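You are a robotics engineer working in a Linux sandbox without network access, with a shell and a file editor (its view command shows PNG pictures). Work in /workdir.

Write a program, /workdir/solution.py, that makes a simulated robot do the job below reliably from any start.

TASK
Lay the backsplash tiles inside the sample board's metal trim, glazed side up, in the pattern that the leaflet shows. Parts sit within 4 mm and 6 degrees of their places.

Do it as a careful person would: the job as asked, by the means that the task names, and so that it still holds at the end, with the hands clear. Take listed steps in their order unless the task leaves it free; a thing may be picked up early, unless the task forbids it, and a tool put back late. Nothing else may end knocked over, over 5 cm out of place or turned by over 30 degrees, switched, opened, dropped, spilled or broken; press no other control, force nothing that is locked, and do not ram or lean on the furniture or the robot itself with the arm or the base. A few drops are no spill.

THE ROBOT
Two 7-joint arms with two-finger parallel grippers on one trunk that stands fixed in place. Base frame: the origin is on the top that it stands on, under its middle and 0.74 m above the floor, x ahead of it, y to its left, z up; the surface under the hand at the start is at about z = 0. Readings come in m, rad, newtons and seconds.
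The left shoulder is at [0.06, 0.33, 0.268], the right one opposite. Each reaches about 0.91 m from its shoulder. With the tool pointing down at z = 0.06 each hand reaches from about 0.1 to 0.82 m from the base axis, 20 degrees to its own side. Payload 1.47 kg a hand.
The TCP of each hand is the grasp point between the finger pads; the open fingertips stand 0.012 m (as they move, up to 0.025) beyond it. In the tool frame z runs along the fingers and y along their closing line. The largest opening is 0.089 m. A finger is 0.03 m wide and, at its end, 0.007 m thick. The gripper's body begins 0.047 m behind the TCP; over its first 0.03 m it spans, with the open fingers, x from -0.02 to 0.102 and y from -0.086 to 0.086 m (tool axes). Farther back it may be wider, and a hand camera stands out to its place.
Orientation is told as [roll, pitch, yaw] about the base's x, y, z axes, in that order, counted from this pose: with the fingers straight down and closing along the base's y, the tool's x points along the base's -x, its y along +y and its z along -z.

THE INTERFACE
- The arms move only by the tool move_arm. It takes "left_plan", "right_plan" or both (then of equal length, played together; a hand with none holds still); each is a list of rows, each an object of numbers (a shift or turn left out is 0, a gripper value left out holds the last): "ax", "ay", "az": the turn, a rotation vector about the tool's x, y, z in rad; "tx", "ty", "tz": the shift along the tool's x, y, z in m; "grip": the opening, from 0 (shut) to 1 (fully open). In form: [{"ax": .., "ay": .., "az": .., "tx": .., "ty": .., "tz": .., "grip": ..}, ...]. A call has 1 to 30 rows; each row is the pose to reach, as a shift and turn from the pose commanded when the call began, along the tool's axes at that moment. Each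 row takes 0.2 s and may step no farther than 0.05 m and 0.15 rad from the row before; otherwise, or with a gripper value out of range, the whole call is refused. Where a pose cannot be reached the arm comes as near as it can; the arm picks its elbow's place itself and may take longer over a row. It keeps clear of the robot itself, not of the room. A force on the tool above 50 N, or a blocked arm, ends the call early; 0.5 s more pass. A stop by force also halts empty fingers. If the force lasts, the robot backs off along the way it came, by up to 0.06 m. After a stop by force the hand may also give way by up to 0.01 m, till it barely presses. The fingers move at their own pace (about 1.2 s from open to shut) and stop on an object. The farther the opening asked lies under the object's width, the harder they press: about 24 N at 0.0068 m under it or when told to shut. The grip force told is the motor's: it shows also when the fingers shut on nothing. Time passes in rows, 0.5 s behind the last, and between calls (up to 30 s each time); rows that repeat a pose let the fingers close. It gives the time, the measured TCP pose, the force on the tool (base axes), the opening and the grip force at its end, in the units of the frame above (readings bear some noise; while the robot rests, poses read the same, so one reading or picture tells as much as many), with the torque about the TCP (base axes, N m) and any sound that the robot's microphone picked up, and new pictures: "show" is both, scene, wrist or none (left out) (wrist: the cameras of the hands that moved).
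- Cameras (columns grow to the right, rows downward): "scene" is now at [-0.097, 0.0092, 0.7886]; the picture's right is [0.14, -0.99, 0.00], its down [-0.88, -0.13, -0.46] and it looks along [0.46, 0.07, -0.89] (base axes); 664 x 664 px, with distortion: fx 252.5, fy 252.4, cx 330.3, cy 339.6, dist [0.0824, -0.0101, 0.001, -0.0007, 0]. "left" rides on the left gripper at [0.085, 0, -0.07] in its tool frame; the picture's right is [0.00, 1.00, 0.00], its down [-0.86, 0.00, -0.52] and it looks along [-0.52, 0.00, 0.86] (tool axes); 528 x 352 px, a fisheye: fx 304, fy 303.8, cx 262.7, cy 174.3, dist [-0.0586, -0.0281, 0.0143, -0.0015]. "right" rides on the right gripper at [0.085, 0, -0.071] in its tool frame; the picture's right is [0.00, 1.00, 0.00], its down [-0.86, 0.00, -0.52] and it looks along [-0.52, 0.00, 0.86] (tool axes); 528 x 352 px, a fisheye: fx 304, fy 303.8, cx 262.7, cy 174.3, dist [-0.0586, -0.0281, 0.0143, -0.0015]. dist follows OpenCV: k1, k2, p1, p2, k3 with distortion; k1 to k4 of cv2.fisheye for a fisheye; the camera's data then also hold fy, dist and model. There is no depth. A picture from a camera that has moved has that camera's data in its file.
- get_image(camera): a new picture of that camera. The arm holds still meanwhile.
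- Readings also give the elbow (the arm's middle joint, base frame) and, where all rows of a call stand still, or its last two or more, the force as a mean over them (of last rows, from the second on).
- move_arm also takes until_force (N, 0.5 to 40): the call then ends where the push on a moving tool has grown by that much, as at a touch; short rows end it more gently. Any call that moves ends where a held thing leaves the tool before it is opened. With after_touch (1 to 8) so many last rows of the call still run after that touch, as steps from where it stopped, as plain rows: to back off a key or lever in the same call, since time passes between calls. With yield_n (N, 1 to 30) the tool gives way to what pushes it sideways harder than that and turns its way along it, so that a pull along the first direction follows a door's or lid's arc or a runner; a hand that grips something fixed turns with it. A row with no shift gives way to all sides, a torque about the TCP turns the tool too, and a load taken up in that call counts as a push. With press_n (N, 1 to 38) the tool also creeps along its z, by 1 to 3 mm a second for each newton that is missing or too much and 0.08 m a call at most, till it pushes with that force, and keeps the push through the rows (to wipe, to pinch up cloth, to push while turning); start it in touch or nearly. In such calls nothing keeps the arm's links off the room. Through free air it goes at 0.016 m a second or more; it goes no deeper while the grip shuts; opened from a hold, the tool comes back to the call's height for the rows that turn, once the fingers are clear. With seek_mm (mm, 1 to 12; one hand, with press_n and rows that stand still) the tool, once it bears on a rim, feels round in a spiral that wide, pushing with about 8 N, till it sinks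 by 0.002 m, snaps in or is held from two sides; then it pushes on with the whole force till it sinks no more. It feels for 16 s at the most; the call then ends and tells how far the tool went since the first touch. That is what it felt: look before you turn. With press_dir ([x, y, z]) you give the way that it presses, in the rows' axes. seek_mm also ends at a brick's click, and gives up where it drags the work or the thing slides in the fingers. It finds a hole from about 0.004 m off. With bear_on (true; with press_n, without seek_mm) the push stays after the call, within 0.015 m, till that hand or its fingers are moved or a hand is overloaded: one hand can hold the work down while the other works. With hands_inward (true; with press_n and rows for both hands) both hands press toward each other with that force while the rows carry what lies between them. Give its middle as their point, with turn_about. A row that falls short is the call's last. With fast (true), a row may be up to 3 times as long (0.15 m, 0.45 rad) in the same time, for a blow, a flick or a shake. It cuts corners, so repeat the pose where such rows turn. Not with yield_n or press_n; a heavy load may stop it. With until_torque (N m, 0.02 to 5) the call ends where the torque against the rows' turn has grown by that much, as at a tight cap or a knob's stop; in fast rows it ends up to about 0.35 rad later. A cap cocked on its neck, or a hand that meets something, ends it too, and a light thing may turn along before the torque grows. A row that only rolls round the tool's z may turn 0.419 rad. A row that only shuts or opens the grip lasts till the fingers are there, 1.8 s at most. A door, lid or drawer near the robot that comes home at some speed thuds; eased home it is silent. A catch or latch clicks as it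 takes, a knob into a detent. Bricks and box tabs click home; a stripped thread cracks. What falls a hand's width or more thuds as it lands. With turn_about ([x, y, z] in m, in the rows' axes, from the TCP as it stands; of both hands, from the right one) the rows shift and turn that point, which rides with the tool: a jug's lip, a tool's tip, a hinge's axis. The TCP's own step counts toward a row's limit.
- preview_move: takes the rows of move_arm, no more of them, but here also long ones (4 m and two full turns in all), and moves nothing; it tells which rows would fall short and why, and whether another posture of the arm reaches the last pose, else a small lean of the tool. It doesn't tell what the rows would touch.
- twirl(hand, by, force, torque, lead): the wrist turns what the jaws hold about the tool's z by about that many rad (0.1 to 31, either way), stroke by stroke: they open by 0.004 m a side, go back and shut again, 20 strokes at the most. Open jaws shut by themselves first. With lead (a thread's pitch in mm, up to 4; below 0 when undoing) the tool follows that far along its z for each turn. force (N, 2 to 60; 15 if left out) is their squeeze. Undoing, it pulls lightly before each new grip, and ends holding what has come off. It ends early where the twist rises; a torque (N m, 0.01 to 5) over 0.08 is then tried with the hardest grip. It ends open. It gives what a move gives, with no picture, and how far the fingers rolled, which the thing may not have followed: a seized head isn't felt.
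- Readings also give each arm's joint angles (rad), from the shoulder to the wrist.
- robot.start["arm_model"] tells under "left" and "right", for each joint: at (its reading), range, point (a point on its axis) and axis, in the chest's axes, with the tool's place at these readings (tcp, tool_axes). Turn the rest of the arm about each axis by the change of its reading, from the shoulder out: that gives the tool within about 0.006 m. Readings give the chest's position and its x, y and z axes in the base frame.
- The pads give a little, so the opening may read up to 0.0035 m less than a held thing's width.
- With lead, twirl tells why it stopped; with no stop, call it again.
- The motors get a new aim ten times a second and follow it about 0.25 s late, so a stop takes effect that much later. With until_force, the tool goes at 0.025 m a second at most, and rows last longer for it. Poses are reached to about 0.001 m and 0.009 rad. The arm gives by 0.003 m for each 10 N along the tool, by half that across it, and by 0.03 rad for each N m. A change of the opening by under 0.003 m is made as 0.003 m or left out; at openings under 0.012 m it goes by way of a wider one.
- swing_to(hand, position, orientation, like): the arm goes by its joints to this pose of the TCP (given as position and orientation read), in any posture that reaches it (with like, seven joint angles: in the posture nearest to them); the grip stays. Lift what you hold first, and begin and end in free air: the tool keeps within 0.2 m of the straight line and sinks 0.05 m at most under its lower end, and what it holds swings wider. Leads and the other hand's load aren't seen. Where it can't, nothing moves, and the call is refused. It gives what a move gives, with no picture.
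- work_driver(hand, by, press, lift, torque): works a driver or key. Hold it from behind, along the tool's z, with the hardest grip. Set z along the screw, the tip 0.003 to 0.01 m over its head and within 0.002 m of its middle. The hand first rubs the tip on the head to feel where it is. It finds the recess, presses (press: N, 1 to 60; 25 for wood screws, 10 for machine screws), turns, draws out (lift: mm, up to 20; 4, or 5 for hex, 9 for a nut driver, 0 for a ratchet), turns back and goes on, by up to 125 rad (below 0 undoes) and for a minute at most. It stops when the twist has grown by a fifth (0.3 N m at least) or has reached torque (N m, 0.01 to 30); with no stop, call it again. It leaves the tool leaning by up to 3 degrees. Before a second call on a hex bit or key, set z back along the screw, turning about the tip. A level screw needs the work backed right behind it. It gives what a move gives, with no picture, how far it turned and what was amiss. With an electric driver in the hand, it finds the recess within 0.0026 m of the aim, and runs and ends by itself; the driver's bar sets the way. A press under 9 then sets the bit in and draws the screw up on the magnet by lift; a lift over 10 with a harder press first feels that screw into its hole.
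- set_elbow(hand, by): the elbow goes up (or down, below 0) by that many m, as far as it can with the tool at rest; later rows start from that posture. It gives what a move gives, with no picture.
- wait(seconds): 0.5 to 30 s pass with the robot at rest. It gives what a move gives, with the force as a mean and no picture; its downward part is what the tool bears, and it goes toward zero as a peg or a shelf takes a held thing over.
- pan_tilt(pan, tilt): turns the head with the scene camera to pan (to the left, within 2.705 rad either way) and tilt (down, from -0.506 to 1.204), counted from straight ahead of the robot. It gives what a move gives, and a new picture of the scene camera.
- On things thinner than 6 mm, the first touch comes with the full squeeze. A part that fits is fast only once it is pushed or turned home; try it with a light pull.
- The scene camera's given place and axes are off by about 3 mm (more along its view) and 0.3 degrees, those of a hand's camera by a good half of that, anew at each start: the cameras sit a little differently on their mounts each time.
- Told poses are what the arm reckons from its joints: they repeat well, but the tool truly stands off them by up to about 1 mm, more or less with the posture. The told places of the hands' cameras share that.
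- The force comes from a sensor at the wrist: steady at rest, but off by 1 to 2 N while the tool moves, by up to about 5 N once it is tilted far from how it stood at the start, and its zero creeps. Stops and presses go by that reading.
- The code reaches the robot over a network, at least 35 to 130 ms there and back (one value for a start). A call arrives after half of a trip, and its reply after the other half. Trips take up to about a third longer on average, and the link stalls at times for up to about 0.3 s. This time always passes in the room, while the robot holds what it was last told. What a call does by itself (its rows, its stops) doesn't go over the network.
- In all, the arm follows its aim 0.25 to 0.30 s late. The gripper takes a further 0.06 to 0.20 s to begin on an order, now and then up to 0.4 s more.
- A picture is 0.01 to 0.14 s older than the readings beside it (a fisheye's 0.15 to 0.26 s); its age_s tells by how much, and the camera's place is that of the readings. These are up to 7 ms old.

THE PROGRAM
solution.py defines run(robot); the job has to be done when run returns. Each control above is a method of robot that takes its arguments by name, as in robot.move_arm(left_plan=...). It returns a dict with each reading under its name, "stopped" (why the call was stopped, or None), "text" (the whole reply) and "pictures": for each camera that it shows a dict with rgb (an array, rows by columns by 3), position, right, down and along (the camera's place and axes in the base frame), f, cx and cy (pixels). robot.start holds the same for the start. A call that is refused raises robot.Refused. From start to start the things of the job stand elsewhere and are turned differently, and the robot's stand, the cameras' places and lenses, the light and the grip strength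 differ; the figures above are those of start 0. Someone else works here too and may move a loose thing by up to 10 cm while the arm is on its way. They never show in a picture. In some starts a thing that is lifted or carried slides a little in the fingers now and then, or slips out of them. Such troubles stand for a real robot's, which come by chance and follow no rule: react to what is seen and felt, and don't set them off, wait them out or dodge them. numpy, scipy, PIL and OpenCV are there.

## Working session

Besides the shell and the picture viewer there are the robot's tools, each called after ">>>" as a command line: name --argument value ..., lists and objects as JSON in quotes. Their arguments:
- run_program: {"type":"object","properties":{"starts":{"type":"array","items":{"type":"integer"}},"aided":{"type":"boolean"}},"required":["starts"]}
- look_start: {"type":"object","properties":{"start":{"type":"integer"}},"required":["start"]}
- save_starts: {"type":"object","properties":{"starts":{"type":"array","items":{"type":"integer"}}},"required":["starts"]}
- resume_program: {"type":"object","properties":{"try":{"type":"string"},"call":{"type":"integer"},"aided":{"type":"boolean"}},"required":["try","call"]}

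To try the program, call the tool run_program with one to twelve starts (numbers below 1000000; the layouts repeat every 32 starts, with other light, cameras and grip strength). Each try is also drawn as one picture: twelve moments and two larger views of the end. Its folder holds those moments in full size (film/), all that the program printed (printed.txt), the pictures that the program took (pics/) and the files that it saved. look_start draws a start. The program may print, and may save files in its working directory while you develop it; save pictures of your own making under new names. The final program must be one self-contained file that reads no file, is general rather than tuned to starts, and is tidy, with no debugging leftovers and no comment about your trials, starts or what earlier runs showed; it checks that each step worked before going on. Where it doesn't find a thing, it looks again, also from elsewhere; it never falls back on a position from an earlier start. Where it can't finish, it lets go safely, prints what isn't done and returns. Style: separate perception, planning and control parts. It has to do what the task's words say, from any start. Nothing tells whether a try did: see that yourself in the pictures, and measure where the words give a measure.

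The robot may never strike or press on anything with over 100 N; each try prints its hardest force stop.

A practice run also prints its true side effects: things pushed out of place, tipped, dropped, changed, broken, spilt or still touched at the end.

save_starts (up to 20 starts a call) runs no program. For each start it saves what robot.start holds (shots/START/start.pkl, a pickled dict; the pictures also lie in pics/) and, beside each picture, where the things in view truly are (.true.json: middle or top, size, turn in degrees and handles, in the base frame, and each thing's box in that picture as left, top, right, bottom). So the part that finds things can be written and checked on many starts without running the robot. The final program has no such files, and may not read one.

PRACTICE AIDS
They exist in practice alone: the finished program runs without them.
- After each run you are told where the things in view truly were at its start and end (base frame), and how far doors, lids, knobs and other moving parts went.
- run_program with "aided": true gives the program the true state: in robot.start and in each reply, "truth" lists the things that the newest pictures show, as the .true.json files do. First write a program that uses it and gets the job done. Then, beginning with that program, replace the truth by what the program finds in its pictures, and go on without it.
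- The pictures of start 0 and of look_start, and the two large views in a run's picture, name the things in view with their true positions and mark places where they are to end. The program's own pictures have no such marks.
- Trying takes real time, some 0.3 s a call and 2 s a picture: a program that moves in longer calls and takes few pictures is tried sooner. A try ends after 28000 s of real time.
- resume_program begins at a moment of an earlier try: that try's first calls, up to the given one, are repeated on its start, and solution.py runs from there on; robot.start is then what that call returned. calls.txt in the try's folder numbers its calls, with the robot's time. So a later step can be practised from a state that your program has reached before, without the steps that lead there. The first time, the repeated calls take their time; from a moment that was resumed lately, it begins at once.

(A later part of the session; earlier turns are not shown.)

```bash
cd /workdir/dev; cat p1_model.py p2a_core.py
```

```text
"""Lays the backsplash tiles into the sample board, in the leaflet's pattern and order.

Parts: the job's geometry, perception (pictures to poses), planning (poses to
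grasps and paths) and control (moving the arms and checking each step).
Lengths are in m, angles in rad, poses are 4 x 4 matrices in the base frame.
"""
from collections import namedtuple
from dataclasses import dataclass, field, replace
from itertools import product

import cv2
import numpy as np
from scipy.ndimage import gaussian_filter1d, map_coordinates
from scipy.optimize import linprog
from scipy.spatial.transform import Rotation
from scipy.special import expit

# ----------------------------------------------------------------------------
# Geometry of the job and of the robot
# ----------------------------------------------------------------------------


def box(x0, y0, x1, y1):
    return np.array([[x0, y0], [x1, y0], [x1, y1], [x0, y1]])


# A kind is a tile in one way of lying. Its frame is on the upper face, with y along its length.
THICKNESS = 0.012
GLAZE_DEPTH = 0.009
EASED_BY = (0.0003, 0.0008)
FACE_UP, FACE_DOWN, ON_EDGE = "face up", "face down", "on edge"
Kind = namedtuple("Kind", "glaze outline middle width grips symmetry lie height", defaults=(FACE_UP, THICKNESS))
ANGLED = np.array([[-0.0245, -0.0491], [0.0245, -0.0491], [0.0245, 0.0491], [-0.0245, 0.0001]])
GLAZES = {kind.glaze: kind for kind in (
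    Kind("green", ANGLED, (0.0027, -0.0109), 0.049, (-0.016, -0.026, -0.007, -0.001), 1),
    Kind("yellow", ANGLED, (0.0027, -0.0109), 0.049, (-0.016, -0.026, -0.007, -0.001), 1),
    Kind("liner", box(-0.012, -0.0745, 0.012, 0.0745), (0, 0), 0.024, (0, 0.015, -0.015, 0.03, -0.03), 2),
    Kind("white", box(-0.0245, -0.0495, 0.0245, 0.0495), (0, 0), 0.049, (0, 0.012, -0.012, 0.024, -0.024), 2),
    Kind("flower", box(-0.0245, -0.0245, 0.0245, 0.0245), (0, 0), 0.049, (0,), 4))}


def face_down(kind):
    """The same tile turned over, with two grips that lie side by side where its sides are parallel."""
    parallel = np.sort(kind.outline[:, 1])[1:3].mean()
    return kind._replace(outline=kind.outline[::-1] * (-1, 1), middle=(-kind.middle[0], kind.middle[1]),
                         grips=(parallel + 0.018, parallel - 0.018), lie=FACE_DOWN)


KINDS = {**GLAZES, **{f"{glaze} {FACE_DOWN}": face_down(kind) for glaze, kind in GLAZES.items()},
         f"liner {ON_EDGE}": Kind("liner", box(-0.0048, -0.0745, 0.0048, 0.0745), (0, 0), THICKNESS, (), 2,
                                  ON_EDGE, 0.024)}

# The board's frame lies on the table under the middle of the trim, the label toward -y.
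PLATE = box(-0.1743, -0.1104, 0.1743, 0.0984)
TRIM_INSIDE = box(-0.151, -0.0762, 0.151, 0.0762)
TRIM_OUTSIDE = box(-0.154, -0.0794, 0.154, 0.0794)
TRIM_BARS = [box(-0.154, -0.0794, 0.154, -0.0762), box(-0.154, 0.0762, 0.154, 0.0794),
             box(-0.154, -0.0794, -0.151, 0.0794), box(0.151, -0.0794, 0.154, 0.0794)]
LABEL = box(-0.0798, -0.1047, 0.0798, -0.0867)
PLATE_TOP = 0.020
TRIM_SHOULDER = 0.0277
TRIM_TOP = 0.029
LAID_TOP = PLATE_TOP + THICKNESS

# The leaflet's steps in their order. "snug" is a small shift that saves play for later tiles.
Slot = namedtuple("Slot", "kind x y yaw snug")
PATTERN = [
    Slot("green", -0.125, -0.0254, 0.0, (0.0, -0.0012)),
    Slot("yellow", -0.125, 0.0254, np.pi, (-0.0008, 0.0005)),
    Slot("liner", -0.0875, 0.0, 0.0, (-0.0010, 0.0)),
    Slot("white", -0.050, 0.025, 0.0, (-0.0012, 0.0010)),
    Slot("white", -0.025, -0.050, np.pi / 2, (-0.0012, -0.0008)),
    Slot("flower", 0.0, 0.0, 0.0, (-0.0012, -0.0008)),
    Slot("white", 0.025, 0.050, np.pi / 2, (-0.0014, 0.0010)),
    Slot("white", 0.050, -0.025, 0.0, (-0.0014, 0.0)),
    Slot("liner", 0.0875, 0.0, 0.0, (-0.0017, 0.0)),
    Slot("yellow", 0.125, -0.0254, 0.0, (0.0007, -0.0012)),
    Slot("green", 0.125, 0.0254, np.pi, (0.0, 0.0)),
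]

# The leaflet's frame lies in the middle of its foot: x to the reader's right, y away from them.
LEAFLET_WIDTH = 0.42
LEAFLET_LENGTH = 0.303
LEAFLET_LEAN = np.radians(30)
LEAFLET_PLAN_AT = (0.139, 0.048)
LEAFLET_PLAN_SCALE = 0.315
LEAFLET_DEPTH = 0.195

# Where things are looked for, and the robot's own parts that stand on the table.
SEARCHED = box(-0.06, -0.8, 0.78, 0.8)
TRUNK_RADIUS = 0.022
TRUNK_FOOT_RADIUS = 0.06
ARM_FOOT_RADIUS = 0.066

# How far the fingertips stand beyond the TCP, by opening.
TIP_OPENINGS = [0.0, 0.024, 0.036, 0.049, 0.055, 0.062, 0.076, 0.089]
TIP_REACHES = [0.0244, 0.0252, 0.0245, 0.0231, 0.0220, 0.0207, 0.0169, 0.0122]
FULL_OPENING = 0.089
HAND_CAMERA = np.array([0.085, 0.0, -0.07])
TOOL_DOWN = np.diag([-1.0, 1.0, -1.0])


def tip_reach(opening):
    return float(np.interp(opening, TIP_OPENINGS, TIP_REACHES))


def frame(position=(0, 0, 0), turn=(0, 0, 0)):
    """The pose with this position and this rotation (a rotation vector or a matrix)."""
    pose = np.eye(4)
    pose[:3, :3] = turn if np.ndim(turn) == 2 else Rotation.from_rotvec(turn).as_matrix()
    pose[:3, 3] = position
    return pose


def flat(x, y, z=0.0, yaw=0.0):
    return frame((x, y, z), (0, 0, yaw))


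def hand_pose(position, heading, lean=(0.0, 0.0, 0.0)):
    """Fingers down and the hand's camera toward the heading, then leant by a rotation vector."""
    return frame(position, lean) @ flat(0, 0, 0, heading + np.pi) @ frame(turn=TOOL_DOWN)


def heading_and_lean(tool):
    axis = np.cross([0, 0, -1.0], tool[:3, 2])
    lean = axis / np.sinc(tilt_of(tool) / np.pi)
    return yaw_of(frame(turn=-lean) @ tool), lean


def turn_between(a, b):
    return Rotation.from_matrix(a[:3, :3].T @ b[:3, :3]).as_rotvec()


def blend(a, b, share):
    return shifted(a @ frame(turn=share * turn_between(a, b)), share * (b[:3, 3] - a[:3, 3]))


def inverse(pose):
    return frame(-pose[:3, :3].T @ pose[:3, 3], pose[:3, :3].T)


def shifted(pose, shift):
    return frame(pose[:3, 3] + shift, pose[:3, :3])


def apply(pose, points):
    return np.asarray(points) @ pose[:3, :3].T + pose[:3, 3]


def at_height(outline, z):
    return np.column_stack([outline, np.full(len(outline), z)])


def footprint(pose, outline):
    return apply(pose, at_height(outline, 0.0))[:, :2]


def yaw_of(pose):
    return float(np.arctan2(pose[1, 0], pose[0, 0]))


def tilt_of(pose):
    return float(np.arccos(min(1.0, abs(pose[2, 2]))))


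def wrap(angle, period=2 * np.pi):
    return (angle + period / 2) % period - period / 2


def distance(a, b):
    return float(np.linalg.norm(a[:2, 3] - b[:2, 3]))


def sides(outline):
    """Start, end and outward normal of each side of a counter-clockwise outline."""
    ends = np.roll(outline, -1, axis=0)
    along = ends - outline
    along /= np.linalg.norm(along, axis=1, keepdims=True)
    return outline, ends, np.column_stack([along[:, 1], -along[:, 0]])


def outside_by(outline, points):
    """How far points lie outside a convex outline (below 0: inside)."""
    starts, _, normals = sides(outline)
    return (points[..., :2] @ normals.T - (starts * normals).sum(axis=1)).max(axis=-1)


def gap_between(a, b, shifts=np.zeros(2)):
    """Width of the best separating strip between convex outlines (below 0: they overlap), a being shifted."""
    def one_way(p, q, moved):
        starts, _, normals = sides(p)
        return ((q @ normals.T).min(axis=0) - (starts * normals).sum(axis=1) + moved @ normals.T).max(axis=-1)
    return np.maximum(one_way(a, b, -shifts), one_way(b, a, shifts))


def inset(outline, by):
    starts, _, normals = sides(outline)
    levels = (starts * normals).sum(axis=1) - by
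    return np.array([np.linalg.solve(normals[[i - 1, i]], levels[[i - 1, i]]) for i in range(len(outline))])


def disc(centre, radius):
    angles = np.arange(12) * np.pi / 6
    return np.asarray(centre) + radius * np.column_stack([np.cos(angles), np.sin(angles)])


def rim_points(outline, step):
    return np.vstack([np.linspace(a, b, int(np.linalg.norm(b - a) / step) + 1, endpoint=False)
                      for a, b, _ in zip(*sides(outline))])


def area_points(outline, step):
    low, high = outline.min(axis=0), outline.max(axis=0)
    low = low + (high - low) % step / 2
    grid = np.mgrid[low[0]:high[0]:step, low[1]:high[1]:step].reshape(2, -1).T
    return grid[outside_by(outline, grid) < 1e-9]


def slot_pose(slot, shift=(0.0, 0.0)):
    return flat(slot.x + shift[0], slot.y + shift[1], LAID_TOP, slot.yaw)


def alike_poses(kind, pose):
    """The poses in which a tile of this kind covers the same place."""
    symmetry = KINDS[kind].symmetry
    return [pose @ flat(0, 0, 0, 2 * np.pi * turn / symmetry) for turn in range(symmetry)]


def nearest_alike(kind, pose, near):
    return min(alike_poses(kind, pose), key=lambda alike: abs(wrap(yaw_of(alike) - yaw_of(near))))


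@dataclass(eq=False)
class Tile:
    """A tile, with the holds and the number of drags that were tried on it."""
    kind: str
    pose: np.ndarray
    quality: float = 1.0
    holds: list = field(default_factory=list)
    drags: int = 0

    @property
    def glaze(self):
        return KINDS[self.kind].glaze

    @property
    def lie(self):
        return KINDS[self.kind].lie

    @property
    def outline(self):
        return footprint(self.pose, KINDS[self.kind].outline)

    @property
    def corners(self):
        kind = KINDS[self.kind]
        return apply(self.pose, np.vstack([at_height(kind.outline, 0.0), at_height(kind.outline, -kind.height)]))

    @property
    def top(self):
        return float(self.corners[:, 2].max())

    def lies_on(self, other):
        return gap_between(self.outline, other.outline) < -0.002 and self.top > other.top + 0.005


Solid = namedtuple("Solid", "outline top")


@dataclass
class Scene:
    """What is known to stand on the table.

    "laid" holds the laid tiles' poses on the board, by slot. "refuted" lists tiles that weren't
    there on a closer look.
    """
    board: np.ndarray
    leaflet: np.ndarray
    table: np.ndarray
    feet: list
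    loose: list = field(default_factory=list)
    laid: dict = field(default_factory=dict)
    refuted: list = field(default_factory=list)

    def laid_tiles(self):
        return [Tile(PATTERN[index].kind, self.board @ pose) for index, pose in self.laid.items()]

    def laid_outlines(self, without=None):
        """The laid tiles' outlines in the board's frame."""
        return [Tile(PATTERN[index].kind, pose).outline for index, pose in self.laid.items() if index != without]

    def supports(self, without=None):
        """What a tile can lie on, apart from the table."""
        return ([Solid(footprint(self.board, PLATE), PLATE_TOP)]
                + [Solid(footprint(self.board, bar), TRIM_TOP) for bar in TRIM_BARS]
                + [Solid(tile.outline, tile.top) for tile in self.laid_tiles() + self.loose if tile is not without])

    def uprights(self):
        stand = footprint(self.leaflet, box(-LEAFLET_WIDTH / 2, 0, LEAFLET_WIDTH / 2, LEAFLET_DEPTH))
        outlines = [stand, disc((0, 0), TRUNK_FOOT_RADIUS), *(disc(foot, ARM_FOOT_RADIUS) for foot in self.feet)]
        return [Solid(outline, LAID_TOP) for outline in outlines]

    def solids(self, without=None):
        return self.supports(without) + self.uprights()


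# ----------------------------------------------------------------------------
# Perception: pictures and edge fitting
# ----------------------------------------------------------------------------


SHEET = frame(turn=(np.pi / 2 - LEAFLET_LEAN, 0, 0))


class View:
    """A picture with its camera model and a mask of what hides the table in it."""

    def __init__(self, picture, mount=np.eye(4)):
        self.rgb = np.asarray(picture["rgb"], np.float32)
        axes = np.column_stack([picture[name] for name in ("right", "down", "along")])
        self.told = frame(picture["position"], Rotation.from_matrix(axes).as_matrix())
        self.pose = self.told @ mount
        self.focal = np.array([picture["f"], picture.get("fy", picture["f"])])
        self.centre = np.array([picture["cx"], picture["cy"]])
        self.dist = np.asarray(picture.get("dist", np.zeros(5)), float)
        self.fisheye = picture.get("model") == "fisheye"
        red, green, blue = cv2.split(self.rgb)
        self.channels = [(red + green + blue) / 3, 0.9 * (red - green), 0.9 * (blue - green)]
        self.hidden = np.zeros(self.rgb.shape[:2], np.uint8)
        if self.fisheye:
            rows, columns = np.indices(self.hidden.shape)
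            self.hidden[np.hypot(columns - self.centre[0], rows - self.centre[1]) > 292] = 1
        self.wood = np.zeros(3)

    @property
    def origin(self):
        return self.pose[:3, 3]

    def at_level(self, point, z):
        """Where the line of sight to a point meets a height."""
        ray = point - self.origin
        return self.origin + ray * (z - self.origin[2]) / ray[2]

    def project(self, points, pose=None):
        x, y, z = np.moveaxis(apply(inverse(self.pose if pose is None else pose), points), -1, 0)
        k = self.dist
        if self.fisheye:
            radius = np.hypot(x, y) + 1e-12
            angle = np.minimum(np.arctan2(radius, z), 1.5)
            a2 = angle * angle
            gain = angle * (1 + a2 * (k[0] + a2 * (k[1] + a2 * (k[2] + a2 * k[3])))) / radius
            u, v = x * gain, y * gain
        else:
            z = np.maximum(z, np.hypot(x, y) / 2.2 + 1e-9)
            x, y = x / z, y / z
            r2 = x * x + y * y
            gain = 1 + r2 * (k[0] + r2 * (k[1] + r2 * k[4]))
            u = x * gain + 2 * k[2] * x * y + k[3] * (r2 + 2 * x * x)
            v = y * gain + k[2] * (r2 + 2 * y * y) + 2 * k[3] * x * y
        return np.stack([u, v], axis=-1) * self.focal + self.centre

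    def cover(self, mask, corners, grow=0):
        """Marks the convex body with these corners in a mask."""
        corners = np.asarray(corners)
        between = np.concatenate([corners[:, None] * t + corners[None] * (1 - t) for t in (0.25, 0.5, 1.0)])
        pixels = self.project(between.reshape(-1, 3)).round().astype(np.int32)
        hull = cv2.convexHull(pixels)
        cv2.fillConvexPoly(mask, hull, 1)
        if grow:
            cv2.polylines(mask, [hull], True, 1, 2 * grow)

    def hide_fingers(self, tool, opening):
        tip, half = tip_reach(opening), opening / 2
        for sign in (-1, 1):
            levels = ((tip, 0.0, 0.008), (tip - 0.06, 0.0, 0.024))
            finger = [(x, sign * (half + y), z) for z, *ys in levels for y in ys for x in (-0.016, 0.016)]
            levels = ((tip - 0.04, half, half + 0.022), (-0.06, min(half, 0.02), half + 0.06))
            link = [(x, sign * y, z) for z, *ys in levels for y in ys for x in (-0.016, 0.018)]
            self.cover(self.hidden, apply(tool, finger), 3)
            self.cover(self.hidden, apply(tool, link), 3)
        self.hidden[-12:] = 1

    def hide_leaflet(self, leaflet):
        for x in np.linspace(-0.5, 0.5, 7)[:-1] * LEAFLET_WIDTH:
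            for y in np.linspace(0, 1, 5)[:-1] * LEAFLET_LENGTH:
                patch = apply(leaflet @ SHEET, at_height(box(x, y, x + LEAFLET_WIDTH / 6, y + LEAFLET_LENGTH / 4), 0))
                if ((patch - self.origin) @ self.pose[:3, 2] > 0.01).all():
                    self.cover(self.hidden, patch)

    def hide_arm(self, bones):
        ball = 0.055 * np.vstack([np.eye(3), -np.eye(3), np.mgrid[-1:2:2, -1:2:2, -1:2:2].reshape(3, -1).T / 3 ** 0.5])
        for a, b in zip(bones, bones[1:]):
            for point in np.linspace(a, b, int(np.linalg.norm(b - a) / 0.04) + 1):
                if (point - self.origin) @ self.pose[:3, 2] > 0.15:
                    self.cover(self.hidden, point + ball)

    def sees(self, pixels, mask=None, border=3):
        mask = self.hidden if mask is None else mask
        height, width = mask.shape
        column, row = np.moveaxis(np.round(pixels).astype(int), -1, 0)
        inside = (column >= border) & (column < width - border) & (row >= border) & (row < height - border)
        return inside & (mask[row.clip(0, height - 1), column.clip(0, width - 1)] == 0)

    def colours(self, points):
        """Lightness, redness and blueness against the table's wood, and which points are in sight."""
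        pixels = self.project(points)
        where = pixels.reshape(-1, pixels.shape[-2], 2).astype(np.float32)
        rgb = cv2.remap(cv2.GaussianBlur(self.rgb, (0, 0), 0.7), where, None, cv2.INTER_LINEAR)
        red, green, blue = np.moveaxis(np.log(rgb + 4).reshape(*pixels.shape[:-1], 3), -1, 0)
        colour = np.stack([(red + green + blue) / 3, red - green, blue - green], axis=-1)
        return (colour - self.wood).astype(np.float32), self.sees(pixels)


# A straight edge of a model. "inward" points across it into the face that it bounds, "facing" is
# the normal of a wall that must be in sight, "brighter" is +1 or -1 where the face's shade is known.
Edge = namedtuple("Edge", "start end inward facing brighter weight")
Fit = namedtuple("Fit", "pose mount support quality spread")


def outline_edges(outline, z, brighter=0, weight=1.0, hole=False):
    return [Edge(np.append(a, z), np.append(b, z), np.append(n if hole else -n, 0), None, brighter, weight)
            for a, b, n in zip(*sides(outline))]


def wall_edges(outline, z, weight, hole=False):
    return [Edge(np.append(a, z), np.append(b, z), np.array([0, 0, 1.0]), np.append(-n if hole else n, 0),
                 -1 if hole else 0, weight) for a, b, n in zip(*sides(outline))]


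def face_edges(kind, brighter, pose=np.eye(4)):
    return outline_edges(footprint(pose, inset(KINDS[kind].outline, EASED_BY[0])), pose[2, 3] - EASED_BY[1], brighter)


def tile_edges(kind):
    """The edges of the upper face, those where the walls' colour changes, and those at the bottom."""
    shape = KINDS[kind]
    change = {FACE_UP: GLAZE_DEPTH, FACE_DOWN: THICKNESS - GLAZE_DEPTH, ON_EDGE: shape.height}[shape.lie]
    brighter = 0 if shape.lie == FACE_DOWN else {"white": 1, "liner": -1}.get(shape.glaze, 0)
    return (face_edges(kind, brighter) + wall_edges(shape.outline, -change, 0.5)
            + wall_edges(shape.outline, -shape.height, 0.3))


BOARD_EDGES = (outline_edges(TRIM_INSIDE, TRIM_SHOULDER, 1, hole=True)
               + outline_edges(TRIM_OUTSIDE, TRIM_SHOULDER, 1, 0.6)
               + outline_edges(PLATE, PLATE_TOP - 0.0005) + outline_edges(LABEL, PLATE_TOP + 0.0006)
               + wall_edges(TRIM_INSIDE, PLATE_TOP, 0.3, hole=True))
BOARD_EDGES[14] = BOARD_EDGES[14]._replace(facing=np.array([0, -0.87, 0.5]))
LEAFLET_EDGES = [edge._replace(start=apply(SHEET, edge.start), end=apply(SHEET, edge.end),
                               inward=apply(SHEET, edge.inward))
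                 for edge in outline_edges(box(-LEAFLET_WIDTH / 2, 0, LEAFLET_WIDTH / 2, LEAFLET_LENGTH), 0.0, 1)]


class EdgeSamples:
    """Points along a model's edges in one view, each with the picture's steps across it."""

    STEP = 0.5

    def __init__(self, view, camera, mask, edges, pose, window):
        self.view = view
        eye = apply(inverse(pose), camera[:3, 3])
        rows = []
        for number, edge in edges:
            if edge.facing is not None and (eye - edge.start) @ edge.facing < 0.002:
                continue
            length = np.linalg.norm(edge.end - edge.start)
            spacing = 7 * np.linalg.norm(eye - (edge.start + edge.end) / 2) / view.focal[0]
            count = int(np.clip(length / spacing, 3, 40))
            along = (edge.end - edge.start) / length
            rows += [(*(edge.start + along * s), *along, *edge.inward, number, edge.brighter, edge.weight)
                     for s in (np.arange(count) + 1.0) * length / (count + 1)]
        rows = np.array(rows).reshape(-1, 12)
        self.tried = rows[:, 9].astype(int)
        pixels, ahead, inside = (view.project(apply(pose, rows[:, :3] + 1e-4 * d), camera)
                                 for d in (0.0, rows[:, 3:6], rows[:, 6:9]))
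        tangent = (ahead - pixels) / (np.linalg.norm(ahead - pixels, axis=1, keepdims=True) + 1e-12)
        normal = tangent[:, ::-1] * [1, -1]
        normal *= np.where(((inside - pixels) * normal).sum(axis=1, keepdims=True) < 0, -1, 1)
        keep = view.sees(pixels, mask, border=4)
        rows, tangent = rows[keep], tangent[keep]
        self.points, self.pixels, self.normal = rows[:, :3], pixels[keep], normal[keep]
        self.edge, self.weight = rows[:, 9].astype(int), rows[:, 11]
        self.offsets, self.strengths = self._steps(tangent, rows[:, 10], window)

    def _steps(self, tangent, brighter, window):
        across = np.arange(-window - 3, window + 3.01, self.STEP)
        grid = (self.pixels[:, None, None] + across[None, :, None, None] * self.normal[:, None, None]
                + np.arange(-3, 3.1)[None, None, :, None] * tangent[:, None, None])
        profiles = np.array([map_coordinates(channel, [grid[..., 1], grid[..., 0]], order=1, mode="nearest")
                             for channel in self.view.channels]).mean(axis=-1)
        slopes = gaussian_filter1d(profiles, 0.6 / self.STEP, axis=-1, order=1) / self.STEP
        size = np.sqrt((slopes ** 2).sum(axis=0))
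        before, peak, after = size[:, :-2], size[:, 1:-1], size[:, 2:]
        offsets = across[1:-1] + self.STEP * 0.5 * (before - after) / np.minimum(before - 2 * peak + after, -1e-6)
        contrast = peak / (profiles[0][:, 1:-1] + 30)
        contrast *= np.where(slopes[0][:, 1:-1] * brighter[:, None] < -0.5 * peak, 0.3, 1.0)
        strengths = contrast ** 2 / (contrast ** 2 + 0.028 ** 2) * (1 + contrast.clip(0, 0.2)) / 1.2
        strengths *= (peak > before) & (peak >= after)
        best = np.argsort(-strengths, axis=1)[:, :int(3 + window / 2)]
        return np.take_along_axis(offsets, best, 1), np.take_along_axis(strengths, best, 1)

    def shifts(self, pose, camera):
        """How far the points move across their edges, in pixels, under other poses."""
        return ((self.view.project(apply(pose, self.points), camera) - self.pixels) * self.normal).sum(axis=1)

    def match(self, shifts, width):
        """For shifted points: how well each meets a step, and how far off that step is."""
        misses = self.offsets - shifts[:, None]
        scores = self.strengths * np.exp(-0.5 * (misses / width) ** 2)
        best = scores.argmax(axis=1)[:, None]
        return np.take_along_axis(scores, best, 1)[:, 0], np.take_along_axis(misses, best, 1)[:, 0]


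class EdgeFitter:
    """Fits a model's pose, and on request the camera's mount, to the edges in some views.

    The twelve parameters are a shift and a turn of the model, then of the camera, each in its own
    frame. "sigma" tells how well each is known beforehand; 0 keeps it fixed.
    """

    def __init__(self, views, edges, pose, sigma, blockers=()):
        self.edges, self.start, self.parts = [], pose, []
        self.sigma = np.pad(np.asarray(sigma, float), (0, 12 - len(sigma)))
        self.values = np.zeros(12)
        self.add(views, edges, blockers)

    def add(self, views, edges, blockers):
        """Adds edges to the model. They aren't looked for behind the blockers, which are given by their corners."""
        for view in views:
            mask = view.hidden.copy()
            for corners in blockers:
                view.cover(mask, corners, 2)
            self.parts.append((view, mask, list(enumerate(edges, len(self.edges)))))
        self.edges += edges
        return self

    def _poses(self, values):
        return self.start @ frame(values[:3], values[3:6]), frame(values[6:9], values[9:])

    def _sample(self, window):
        pose, mount = self._poses(self.values)
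        return [EdgeSamples(view, view.pose @ mount, mask, edges, pose, window) for view, mask, edges in self.parts]

    def _shifts(self, samples, values):
        pose, mount = self._poses(values)
        return [s.shifts(pose, s.view.pose @ mount) for s in samples]

    def _jacobian(self, samples, free):
        here = np.concatenate(self._shifts(samples, self.values))
        return np.column_stack([(np.concatenate(self._shifts(samples, self.values + 1e-5 * np.eye(12)[i])) - here)
                                / 1e-5 for i in free])

    def search(self, reach):
        """Tries a grid of poses within the reach of up to three parameters, coarse to fine."""
        free = np.flatnonzero(reach)
        reach = np.asarray(reach, float)[free]
        for _ in range(4):
            samples = self._sample(1)
            if sum(len(s.points) for s in samples) < 6:
                break
            jacobian = self._jacobian(samples, free)
            travel = np.percentile(np.abs(jacobian), 85, axis=0) * reach
            counts = np.ceil(travel / 0.9).clip(1, 8).astype(int)
            width = max(0.9, float((travel / counts).max()) * 0.8)
            window = int(min(40, np.abs(jacobian * reach).sum(axis=1).max() + 2))
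            samples = self._sample(window)
            bins = np.arange(-window, window + 0.01, 0.5)
            table = np.vstack([(s.strengths[:, None] * np.exp(-0.5 * (
                (s.offsets[:, None] - bins[None, :, None]) / width) ** 2)).max(axis=2) * s.weight[:, None]
                for s in samples]).astype(np.float32)
            grid = np.stack(np.meshgrid(*[np.linspace(-r, r, 2 * n + 1) for r, n in zip(reach, counts)]), -1)
            grid = grid.reshape(-1, len(free))
            index = np.rint((grid @ jacobian.T + window) * 2).astype(int).clip(0, len(bins) - 1)
            scores = table[np.arange(len(table)), index].sum(axis=1)
            scores *= 1 - 0.02 * ((grid / reach) ** 2).sum(axis=1)
            self.values[free] += grid[scores.argmax()]
            if width <= 1.0:
                break
            reach = reach / counts * 1.5
        return self

    def refine(self, widths=(1.5, 1.0, 0.7)):
        """Robust least squares on the nearest steps."""
        free = np.flatnonzero(self.sigma)
        prior = np.diag(self.sigma[free] ** -2)
        information = prior
        for width in widths:
            samples = self._sample(int(2 * width) + 2)
            jacobian = self._jacobian(samples, free)
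            for _ in range(4):
                matches = [s.match(d, width) for s, d in zip(samples, self._shifts(samples, self.values))]
                scores, misses = np.concatenate(matches, axis=1)
                weights = scores * np.concatenate([s.weight for s in samples]) / 0.8 ** 2
                information = jacobian.T @ (jacobian * weights[:, None]) + prior
                self.values[free] += np.linalg.solve(
                    information, jacobian.T @ (weights * misses) - prior @ self.values[free])
        return self._result(samples, free, information)

    def _result(self, samples, free, information):
        scores = np.concatenate([s.match(d, 1.0)[0] for s, d in zip(samples, self._shifts(samples, self.values))])
        edge = np.concatenate([s.edge for s in samples])
        weight = np.concatenate([s.weight for s in samples])
        seen = np.bincount(edge, minlength=len(self.edges))
        support = np.bincount(edge, scores, len(self.edges)) / np.maximum(seen, 1)
        tried = np.bincount(np.concatenate([s.tried for s in samples]), minlength=len(self.edges))
        support[seen < np.maximum(2, 0.15 * tried)] = np.nan
        main = weight >= 0.6
        spread = np.zeros(12)
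        spread[free] = np.sqrt(np.diag(np.linalg.inv(information)))
        quality = float(scores[main].mean()) if main.sum() >= 6 else 0.0
        return Fit(*self._poses(self.values), support, quality, spread)
```

```bash
cd /workdir/dev; cat p2b_find.py
```

```text
# ----------------------------------------------------------------------------
# Perception: finding the board, the leaflet and the tiles
# ----------------------------------------------------------------------------

LEAST_QUALITY = 0.45


def ramp(value, start, end):
    return np.clip((value - start) / (end - start), 0, 1)


def likeness(kind, colour):
    """How much colours look like a kind of tile, or like the board, from 0 to 1."""
    light, red, blue = np.moveaxis(colour, -1, 0)
    plain = ramp(red, -0.35, -0.25) * ramp(blue, 0.02, 0.1) * ramp(blue, 0.5, 0.35)
    if kind.endswith(FACE_DOWN):
        return ramp(red + 0.45 * blue, 0.02, 0.05) * ramp(np.abs(blue), 0.16, 0.08) * ramp(light, -0.7, -0.5)
    if kind == "green":
        return ramp(red, -0.12, -0.3) * ramp(blue, 0.25, 0.1)
    if kind == "yellow":
        return ramp(blue, -0.12, -0.4) * ramp(red, -0.22, -0.08)
    if kind.startswith("liner"):
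        return np.maximum(ramp(light, -0.25, -0.7) * ramp(np.hypot(red, blue - 0.1), 0.4, 0.28),
                          0.6 * plain * ramp(light, 0.15, -0.15))
    if kind == "white":
        return plain * ramp(light, -0.15, 0.5)
    if kind == "flower":
        return ramp(blue, 0.2, 0.38) * ramp(red, -0.08, -0.18)
    return ramp(np.hypot(red, blue), 0.05, 0.12)


def wood_colour(view):
    """The colour of the bare table in this view."""
    colour, seen = view.colours(at_height(area_points(box(0.1, -0.55, 0.55, 0.55), 0.01), 0.0))
    colour = colour[seen] + view.wood
    return np.median(colour[colour[:, 2] < np.percentile(colour[:, 2], 60)], axis=0)


class Chart:
    """The colours on a rectangle in the xy plane of a frame, as one view shows them."""

    def __init__(self, view, plane, area, cell):
        low, high = area.min(axis=0), area.max(axis=0)
        self.cell = cell
        self.points = np.moveaxis(np.mgrid[low[0]:high[0]:cell, low[1]:high[1]:cell], 0, -1)
        flat_points = np.dstack([self.points, np.zeros(self.points.shape[:2])])
        self.colour, self.seen = view.colours(apply(plane, flat_points))

    def peaks(self, scores, apart, count, least):
        size = 2 * int(apart / self.cell) + 1
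        cells = np.argwhere((scores == cv2.dilate(scores, np.ones((size, size)))) & (scores > least))
        return sorted(map(tuple, cells), key=lambda cell: -scores[cell])[:count]

    def blobs(self, kind, outline, symmetry, count, least=0.2):
        """Where an outline holds more of a kind's colour than its surroundings: x, y and yaw, best first."""
        seen = self.seen.astype(np.float32)
        like = likeness(kind, self.colour).astype(np.float32) * seen + 0.3 * (1 - seen)
        margin = 3.5 * self.cell
        half = int((np.linalg.norm(outline, axis=1).max() + margin) / self.cell) + 1
        offsets = np.moveaxis(np.mgrid[-half:half + 1, -half:half + 1], 0, -1) * self.cell
        yaws = np.arange(0, 2 * np.pi / symmetry, 2.6 / half)
        scores = []
        for yaw in yaws:
            out = outside_by(footprint(flat(0, 0, 0, yaw), outline), offsets)
            inside = (out < 0) & (out > (-0.009 if kind == "flower" else -0.03))
            around = (out > 0.5 * self.cell) & (out < margin)
            scores.append(cv2.filter2D(like, -1, (inside / inside.sum() - around / around.sum()).astype(np.float32)))
        best, which = np.max(scores, axis=0), np.argmax(scores, axis=0)
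        return [(*self.points[cell], yaws[which[cell]]) for cell in self.peaks(best, 0.02, count, least)]


def planar(shift, turn, height=0.0, tilt=0.0):
    """Sizes for the six parameters of a pose on the table."""
    return [shift, shift, height, tilt, tilt, turn]


def board_yaws(pose):
    """The board's pose, and the one with its label on the other side of the same plate."""
    return pose, pose @ flat(0, PLATE[:, 1].min() + PLATE[:, 1].max(), 0, np.pi)


def find_board(views, blockers=()):
    middle = PLATE.mean(axis=0)
    fits = []
    for view in views:
        for x, y, yaw in Chart(view, flat(0, 0, PLATE_TOP), SEARCHED, 0.006).blobs("board", PLATE - middle, 2, 3, 0.3):
            for pose in board_yaws(flat(x, y, 0, yaw) @ flat(*-middle)):
                fitter = EdgeFitter([view], BOARD_EDGES, pose, planar(0.01, 0.1), blockers)
                fit = fitter.search(planar(0.012, 0.06)).refine()
                if np.isnan(fit.support[8:12]).sum() <= 1:
                    fits.append((np.nanmean(fit.support[:16]) + label_contrast(view, fit.pose), fit.pose))
    score, pose = max(fits, key=lambda fit: fit[0], default=(0, None))
    return pose if score > 0.5 else None


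def label_contrast(view, board):
    """How much yellower the label's place is than the rim across from it."""
    blues = []
    for y in (LABEL[:, 1].mean(), (TRIM_OUTSIDE[:, 1].max() + PLATE[:, 1].max()) / 2):
        colour, seen = view.colours(apply(board, [(x, y, PLATE_TOP) for x in np.linspace(-0.07, 0.07, 15)]))
        blues.append(np.median(colour[seen, 2]) if seen.any() else np.nan)
    return float(np.clip(np.nan_to_num(blues[1] - blues[0]), -0.15, 0.15))


def plan_picture(cell):
    """The finished board as the leaflet prints it from above."""
    shades = {"green": (-0.6, -0.4, -0.1), "yellow": (-0.2, 0.3, -0.7), "liner": (-1.2, -0.05, 0.1),
              "white": (0.0, -0.05, 0.05), "flower": (-0.4, -0.25, 0.4)}
    points = np.moveaxis(np.mgrid[-0.185:0.185:cell, -0.12:0.12:cell], 0, -1)
    picture = np.zeros((*points.shape[:2], 3), np.float32) + np.float32((0.15, -0.05, 0.1))
    picture[outside_by(PLATE, points) < 0] = (-0.7, -0.05, 0.1)
    for slot in PATTERN:
        picture[outside_by(footprint(slot_pose(slot), KINDS[slot.kind].outline), points) < 0.0005] = shades[slot.kind]
    return cv2.GaussianBlur(picture, (0, 0), 0.8)


def find_leaflet(view):
    """Finds the leaflet by its plan, which has to show the pattern that is going to be laid."""
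    cell = 0.002
    plan = plan_picture(cell / LEAFLET_PLAN_SCALE)
    plan_at = apply(SHEET, (*LEAFLET_PLAN_AT, 0.0))
    fits = []
    for yaw in np.radians([-90, -75, -105]):
        plane = flat(0.55, 0, 0, yaw) @ SHEET
        chart = Chart(view, plane, box(-0.6, -0.2, 0.6, 0.3), cell)
        scores = cv2.matchTemplate(chart.colour, plan, cv2.TM_CCOEFF_NORMED)
        for row, column in chart.peaks(scores, 0.04, 2, 0.5):
            middle = chart.points[row + plan.shape[0] // 2, column + plan.shape[1] // 2]
            point = view.at_level(apply(plane, (*middle, 0)), plan_at[2])
            fitter = EdgeFitter([view], LEAFLET_EDGES, flat(*point[:2], 0, yaw) @ flat(*-plan_at[:2]), planar(0.02, 0.2))
            fit = fitter.search(planar(0.025, 0.14)).refine()
            fits.append((fit.quality + scores[row, column], shifted(fit.pose, point - apply(fit.pose, plan_at))))
    score, pose = max(fits, key=lambda fit: fit[0], default=(0, None))
    return pose if score > 1.0 else None


def find_table(view):
    """The table's outline: the searched area, cut off at both sides where the wood ends."""
    chart = Chart(view, np.eye(4), box(0.3, SEARCHED[0, 1], 0.7, SEARCHED[2, 1]), 0.005)
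    wooden = ((0.55 - likeness("board", chart.colour)) * chart.seen).sum(axis=0)
    ys = chart.points[0, :, 1]
    right, left = (ys[outward][np.cumsum(wooden[outward]).argmax()]
                   for outward in (np.flatnonzero(ys < -0.35)[::-1], np.flatnonzero(ys > 0.35)))
    return box(SEARCHED[0, 0], right, SEARCHED[2, 0], left)


def glaze_mark(view, kind, pose):
    """From 0 to 1, how well the place of a tile's face is seen and has its colour."""
    outline = KINDS[kind].outline
    points = area_points(inset(outline, 0.003), 0.004)
    if kind == "flower":
        points = points[outside_by(outline, points) > -0.009]
    colour, seen = view.colours(apply(pose, at_height(points, 0.0)))
    if seen.mean() < 0.4:
        return 0.0
    return float(ramp(np.percentile(likeness(kind, colour[seen]), 65), 0.0, 0.3) * (0.7 + 0.3 * seen.mean()))


def judge_tile(view, kind, fit):
    """The fitted tile with a mark from 0 to 1 for its edges and its colour together."""
    edges = np.fmax.reduce(fit.support.reshape(-1, 4)[:2])
    unseen = np.isnan(edges).sum()
    if unseen > 1:
        return Tile(kind, fit.pose, 0.0)
    mark = (np.nanmean(edges) + np.nanmin(edges)) / 2 * glaze_mark(view, kind, fit.pose)
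    return Tile(kind, fit.pose, float(mark * 0.8 ** unseen))


def resting_pose(kind, pose, supports):
    """How a tile over this place lies on what is under it."""
    outline = inset(KINDS[kind].outline, 0.0007)
    place = flat(*pose[:2, 3], 0, yaw_of(pose))
    points = np.vstack([rim_points(outline, 0.002), area_points(outline, 0.006)])
    heights = np.zeros(len(points))
    for solid in supports:
        heights = np.maximum(heights, solid.top * (outside_by(solid.outline, footprint(place, points)) < 0))
    if np.ptp(heights) < 0.001:
        return shifted(place, (0, 0, heights.max() + KINDS[kind].height))
    slope_x, slope_y, level = linprog([*KINDS[kind].middle, 1], -at_height(points, 1.0), -heights,
                                      bounds=[(-0.6, 0.6), (-0.6, 0.6), (0, 1)]).x
    return place @ frame((0, 0, level + KINDS[kind].height), (np.arctan(slope_y), -np.arctan(slope_x), 0))


def redness_beside(view, pose):
    """How red the +x side of a tile on its edge is. Such a tile's frame has the unglazed back there."""
    colour, _ = view.colours(apply(pose, [(THICKNESS / 2, y, 0) for y in np.linspace(-0.06, 0.06, 25)]))
    return np.median(colour[:, 1])


def locate_tile(view, kind, guess, supports, shift=0.006, turn=0.1):
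    """Fits a tile near a guess, in each way that it could lie there."""
    near = [solid for solid in supports if gap_between(Tile(kind, guess).outline, solid.outline) < 0.006]
    rests = []
    for offset in 0.0035 * np.array([(0, 0), *disc((0, 0), 1.0)[::2]])[:7 if near else 1]:
        rest = resting_pose(kind, shifted(guess, (*offset, 0)), near)
        if all(abs(rest[2, 3] - other[2, 3]) > 0.002 or np.linalg.norm(turn_between(rest, other)) > 0.05
               for other in rests):
            rests.append(rest)
    tiles = []
    for rest in rests:
        start = frame(view.at_level(guess[:3, 3], rest[2, 3]), rest[:3, :3])
        leaning = tilt_of(rest) > 0.02
        fitter = EdgeFitter([view], tile_edges(kind), start, planar(0.01, 0.2, 0.001, 0.02 * leaning))
        tile = judge_tile(view, kind, fitter.search(planar(shift, turn)).refine((2.0, 1.5, 1.0, 0.7)))
        tile.pose[:3, 3] = view.at_level(tile.pose[:3, 3], (tile.pose if leaning else rest)[2, 3])
        tile.quality *= 0.9 if leaning else 1.0
        if tile.lie == ON_EDGE:
            tile.pose = max(alike_poses(kind, tile.pose), key=lambda pose: redness_beside(view, pose))
        tiles.append(tile)
    return max(tiles, key=lambda tile: tile.quality)


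def spot_tiles(view, kinds, area, scene, dropped):
    """Candidates for loose tiles of these kinds within an area. Dropped ones may lie on anything."""
    plate, fixed = footprint(scene.board, PLATE), replace(scene, loose=[]).supports()
    layers = [(THICKNESS, fixed * dropped, lambda tile: outside_by(plate, tile.pose[:2, 3]) > 0.01),
              (2 * THICKNESS, scene.supports(), lambda tile: any(map(tile.lies_on, scene.loose))),
              (LAID_TOP + 0.005, fixed, lambda tile: outside_by(plate, tile.pose[:2, 3]) < 0.04)]
    found = []
    for height, supports, is_possible in layers if dropped else layers[:1]:
        chart = Chart(view, flat(0, 0, height), area, 0.003)
        for kind in kinds:
            shape = KINDS[kind]
            for x, y, yaw in chart.blobs(kind, shape.outline, shape.symmetry, 10 if kind == "white" else 5):
                guess = Tile(kind, flat(x, y, height, yaw))
                in_upright = any(outside_by(solid.outline, guess.pose[:2, 3]) < 0 for solid in scene.uprights())
                if is_possible(guess) and not in_upright and not any(
                        tile.glaze == guess.glaze and distance(tile.pose, guess.pose) < 0.012
                        for tile in scene.laid_tiles() + scene.loose):
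                    found.append(locate_tile(view, kind, guess.pose, supports, 0.006, 0.1 + 0.1 * (shape.symmetry == 4)))
    for tile in found:
        tile.quality *= 0.7 ** sum(old.kind == tile.kind and np.linalg.norm((old.pose - tile.pose)[:3, 3]) < 0.008
                                   for old in scene.refuted)
    return found


def choose_tiles(candidates, wanted, known=()):
    """The best candidates that aren't each other or a known tile, no more of each glaze than wanted."""
    chosen = []
    for tile in sorted(candidates, key=lambda tile: -tile.quality):
        same = any(gap_between(tile.outline, other.outline) < -0.012 and abs(tile.top - other.top) < 0.007
                   or tile.glaze == other.glaze and distance(tile.pose, other.pose) < 0.02
                   for other in [*chosen, *known])
        enough = sum(other.glaze == tile.glaze for other in chosen) >= wanted[tile.glaze]
        if tile.quality > LEAST_QUALITY and not same and not enough:
            chosen.append(tile)
    return chosen
```

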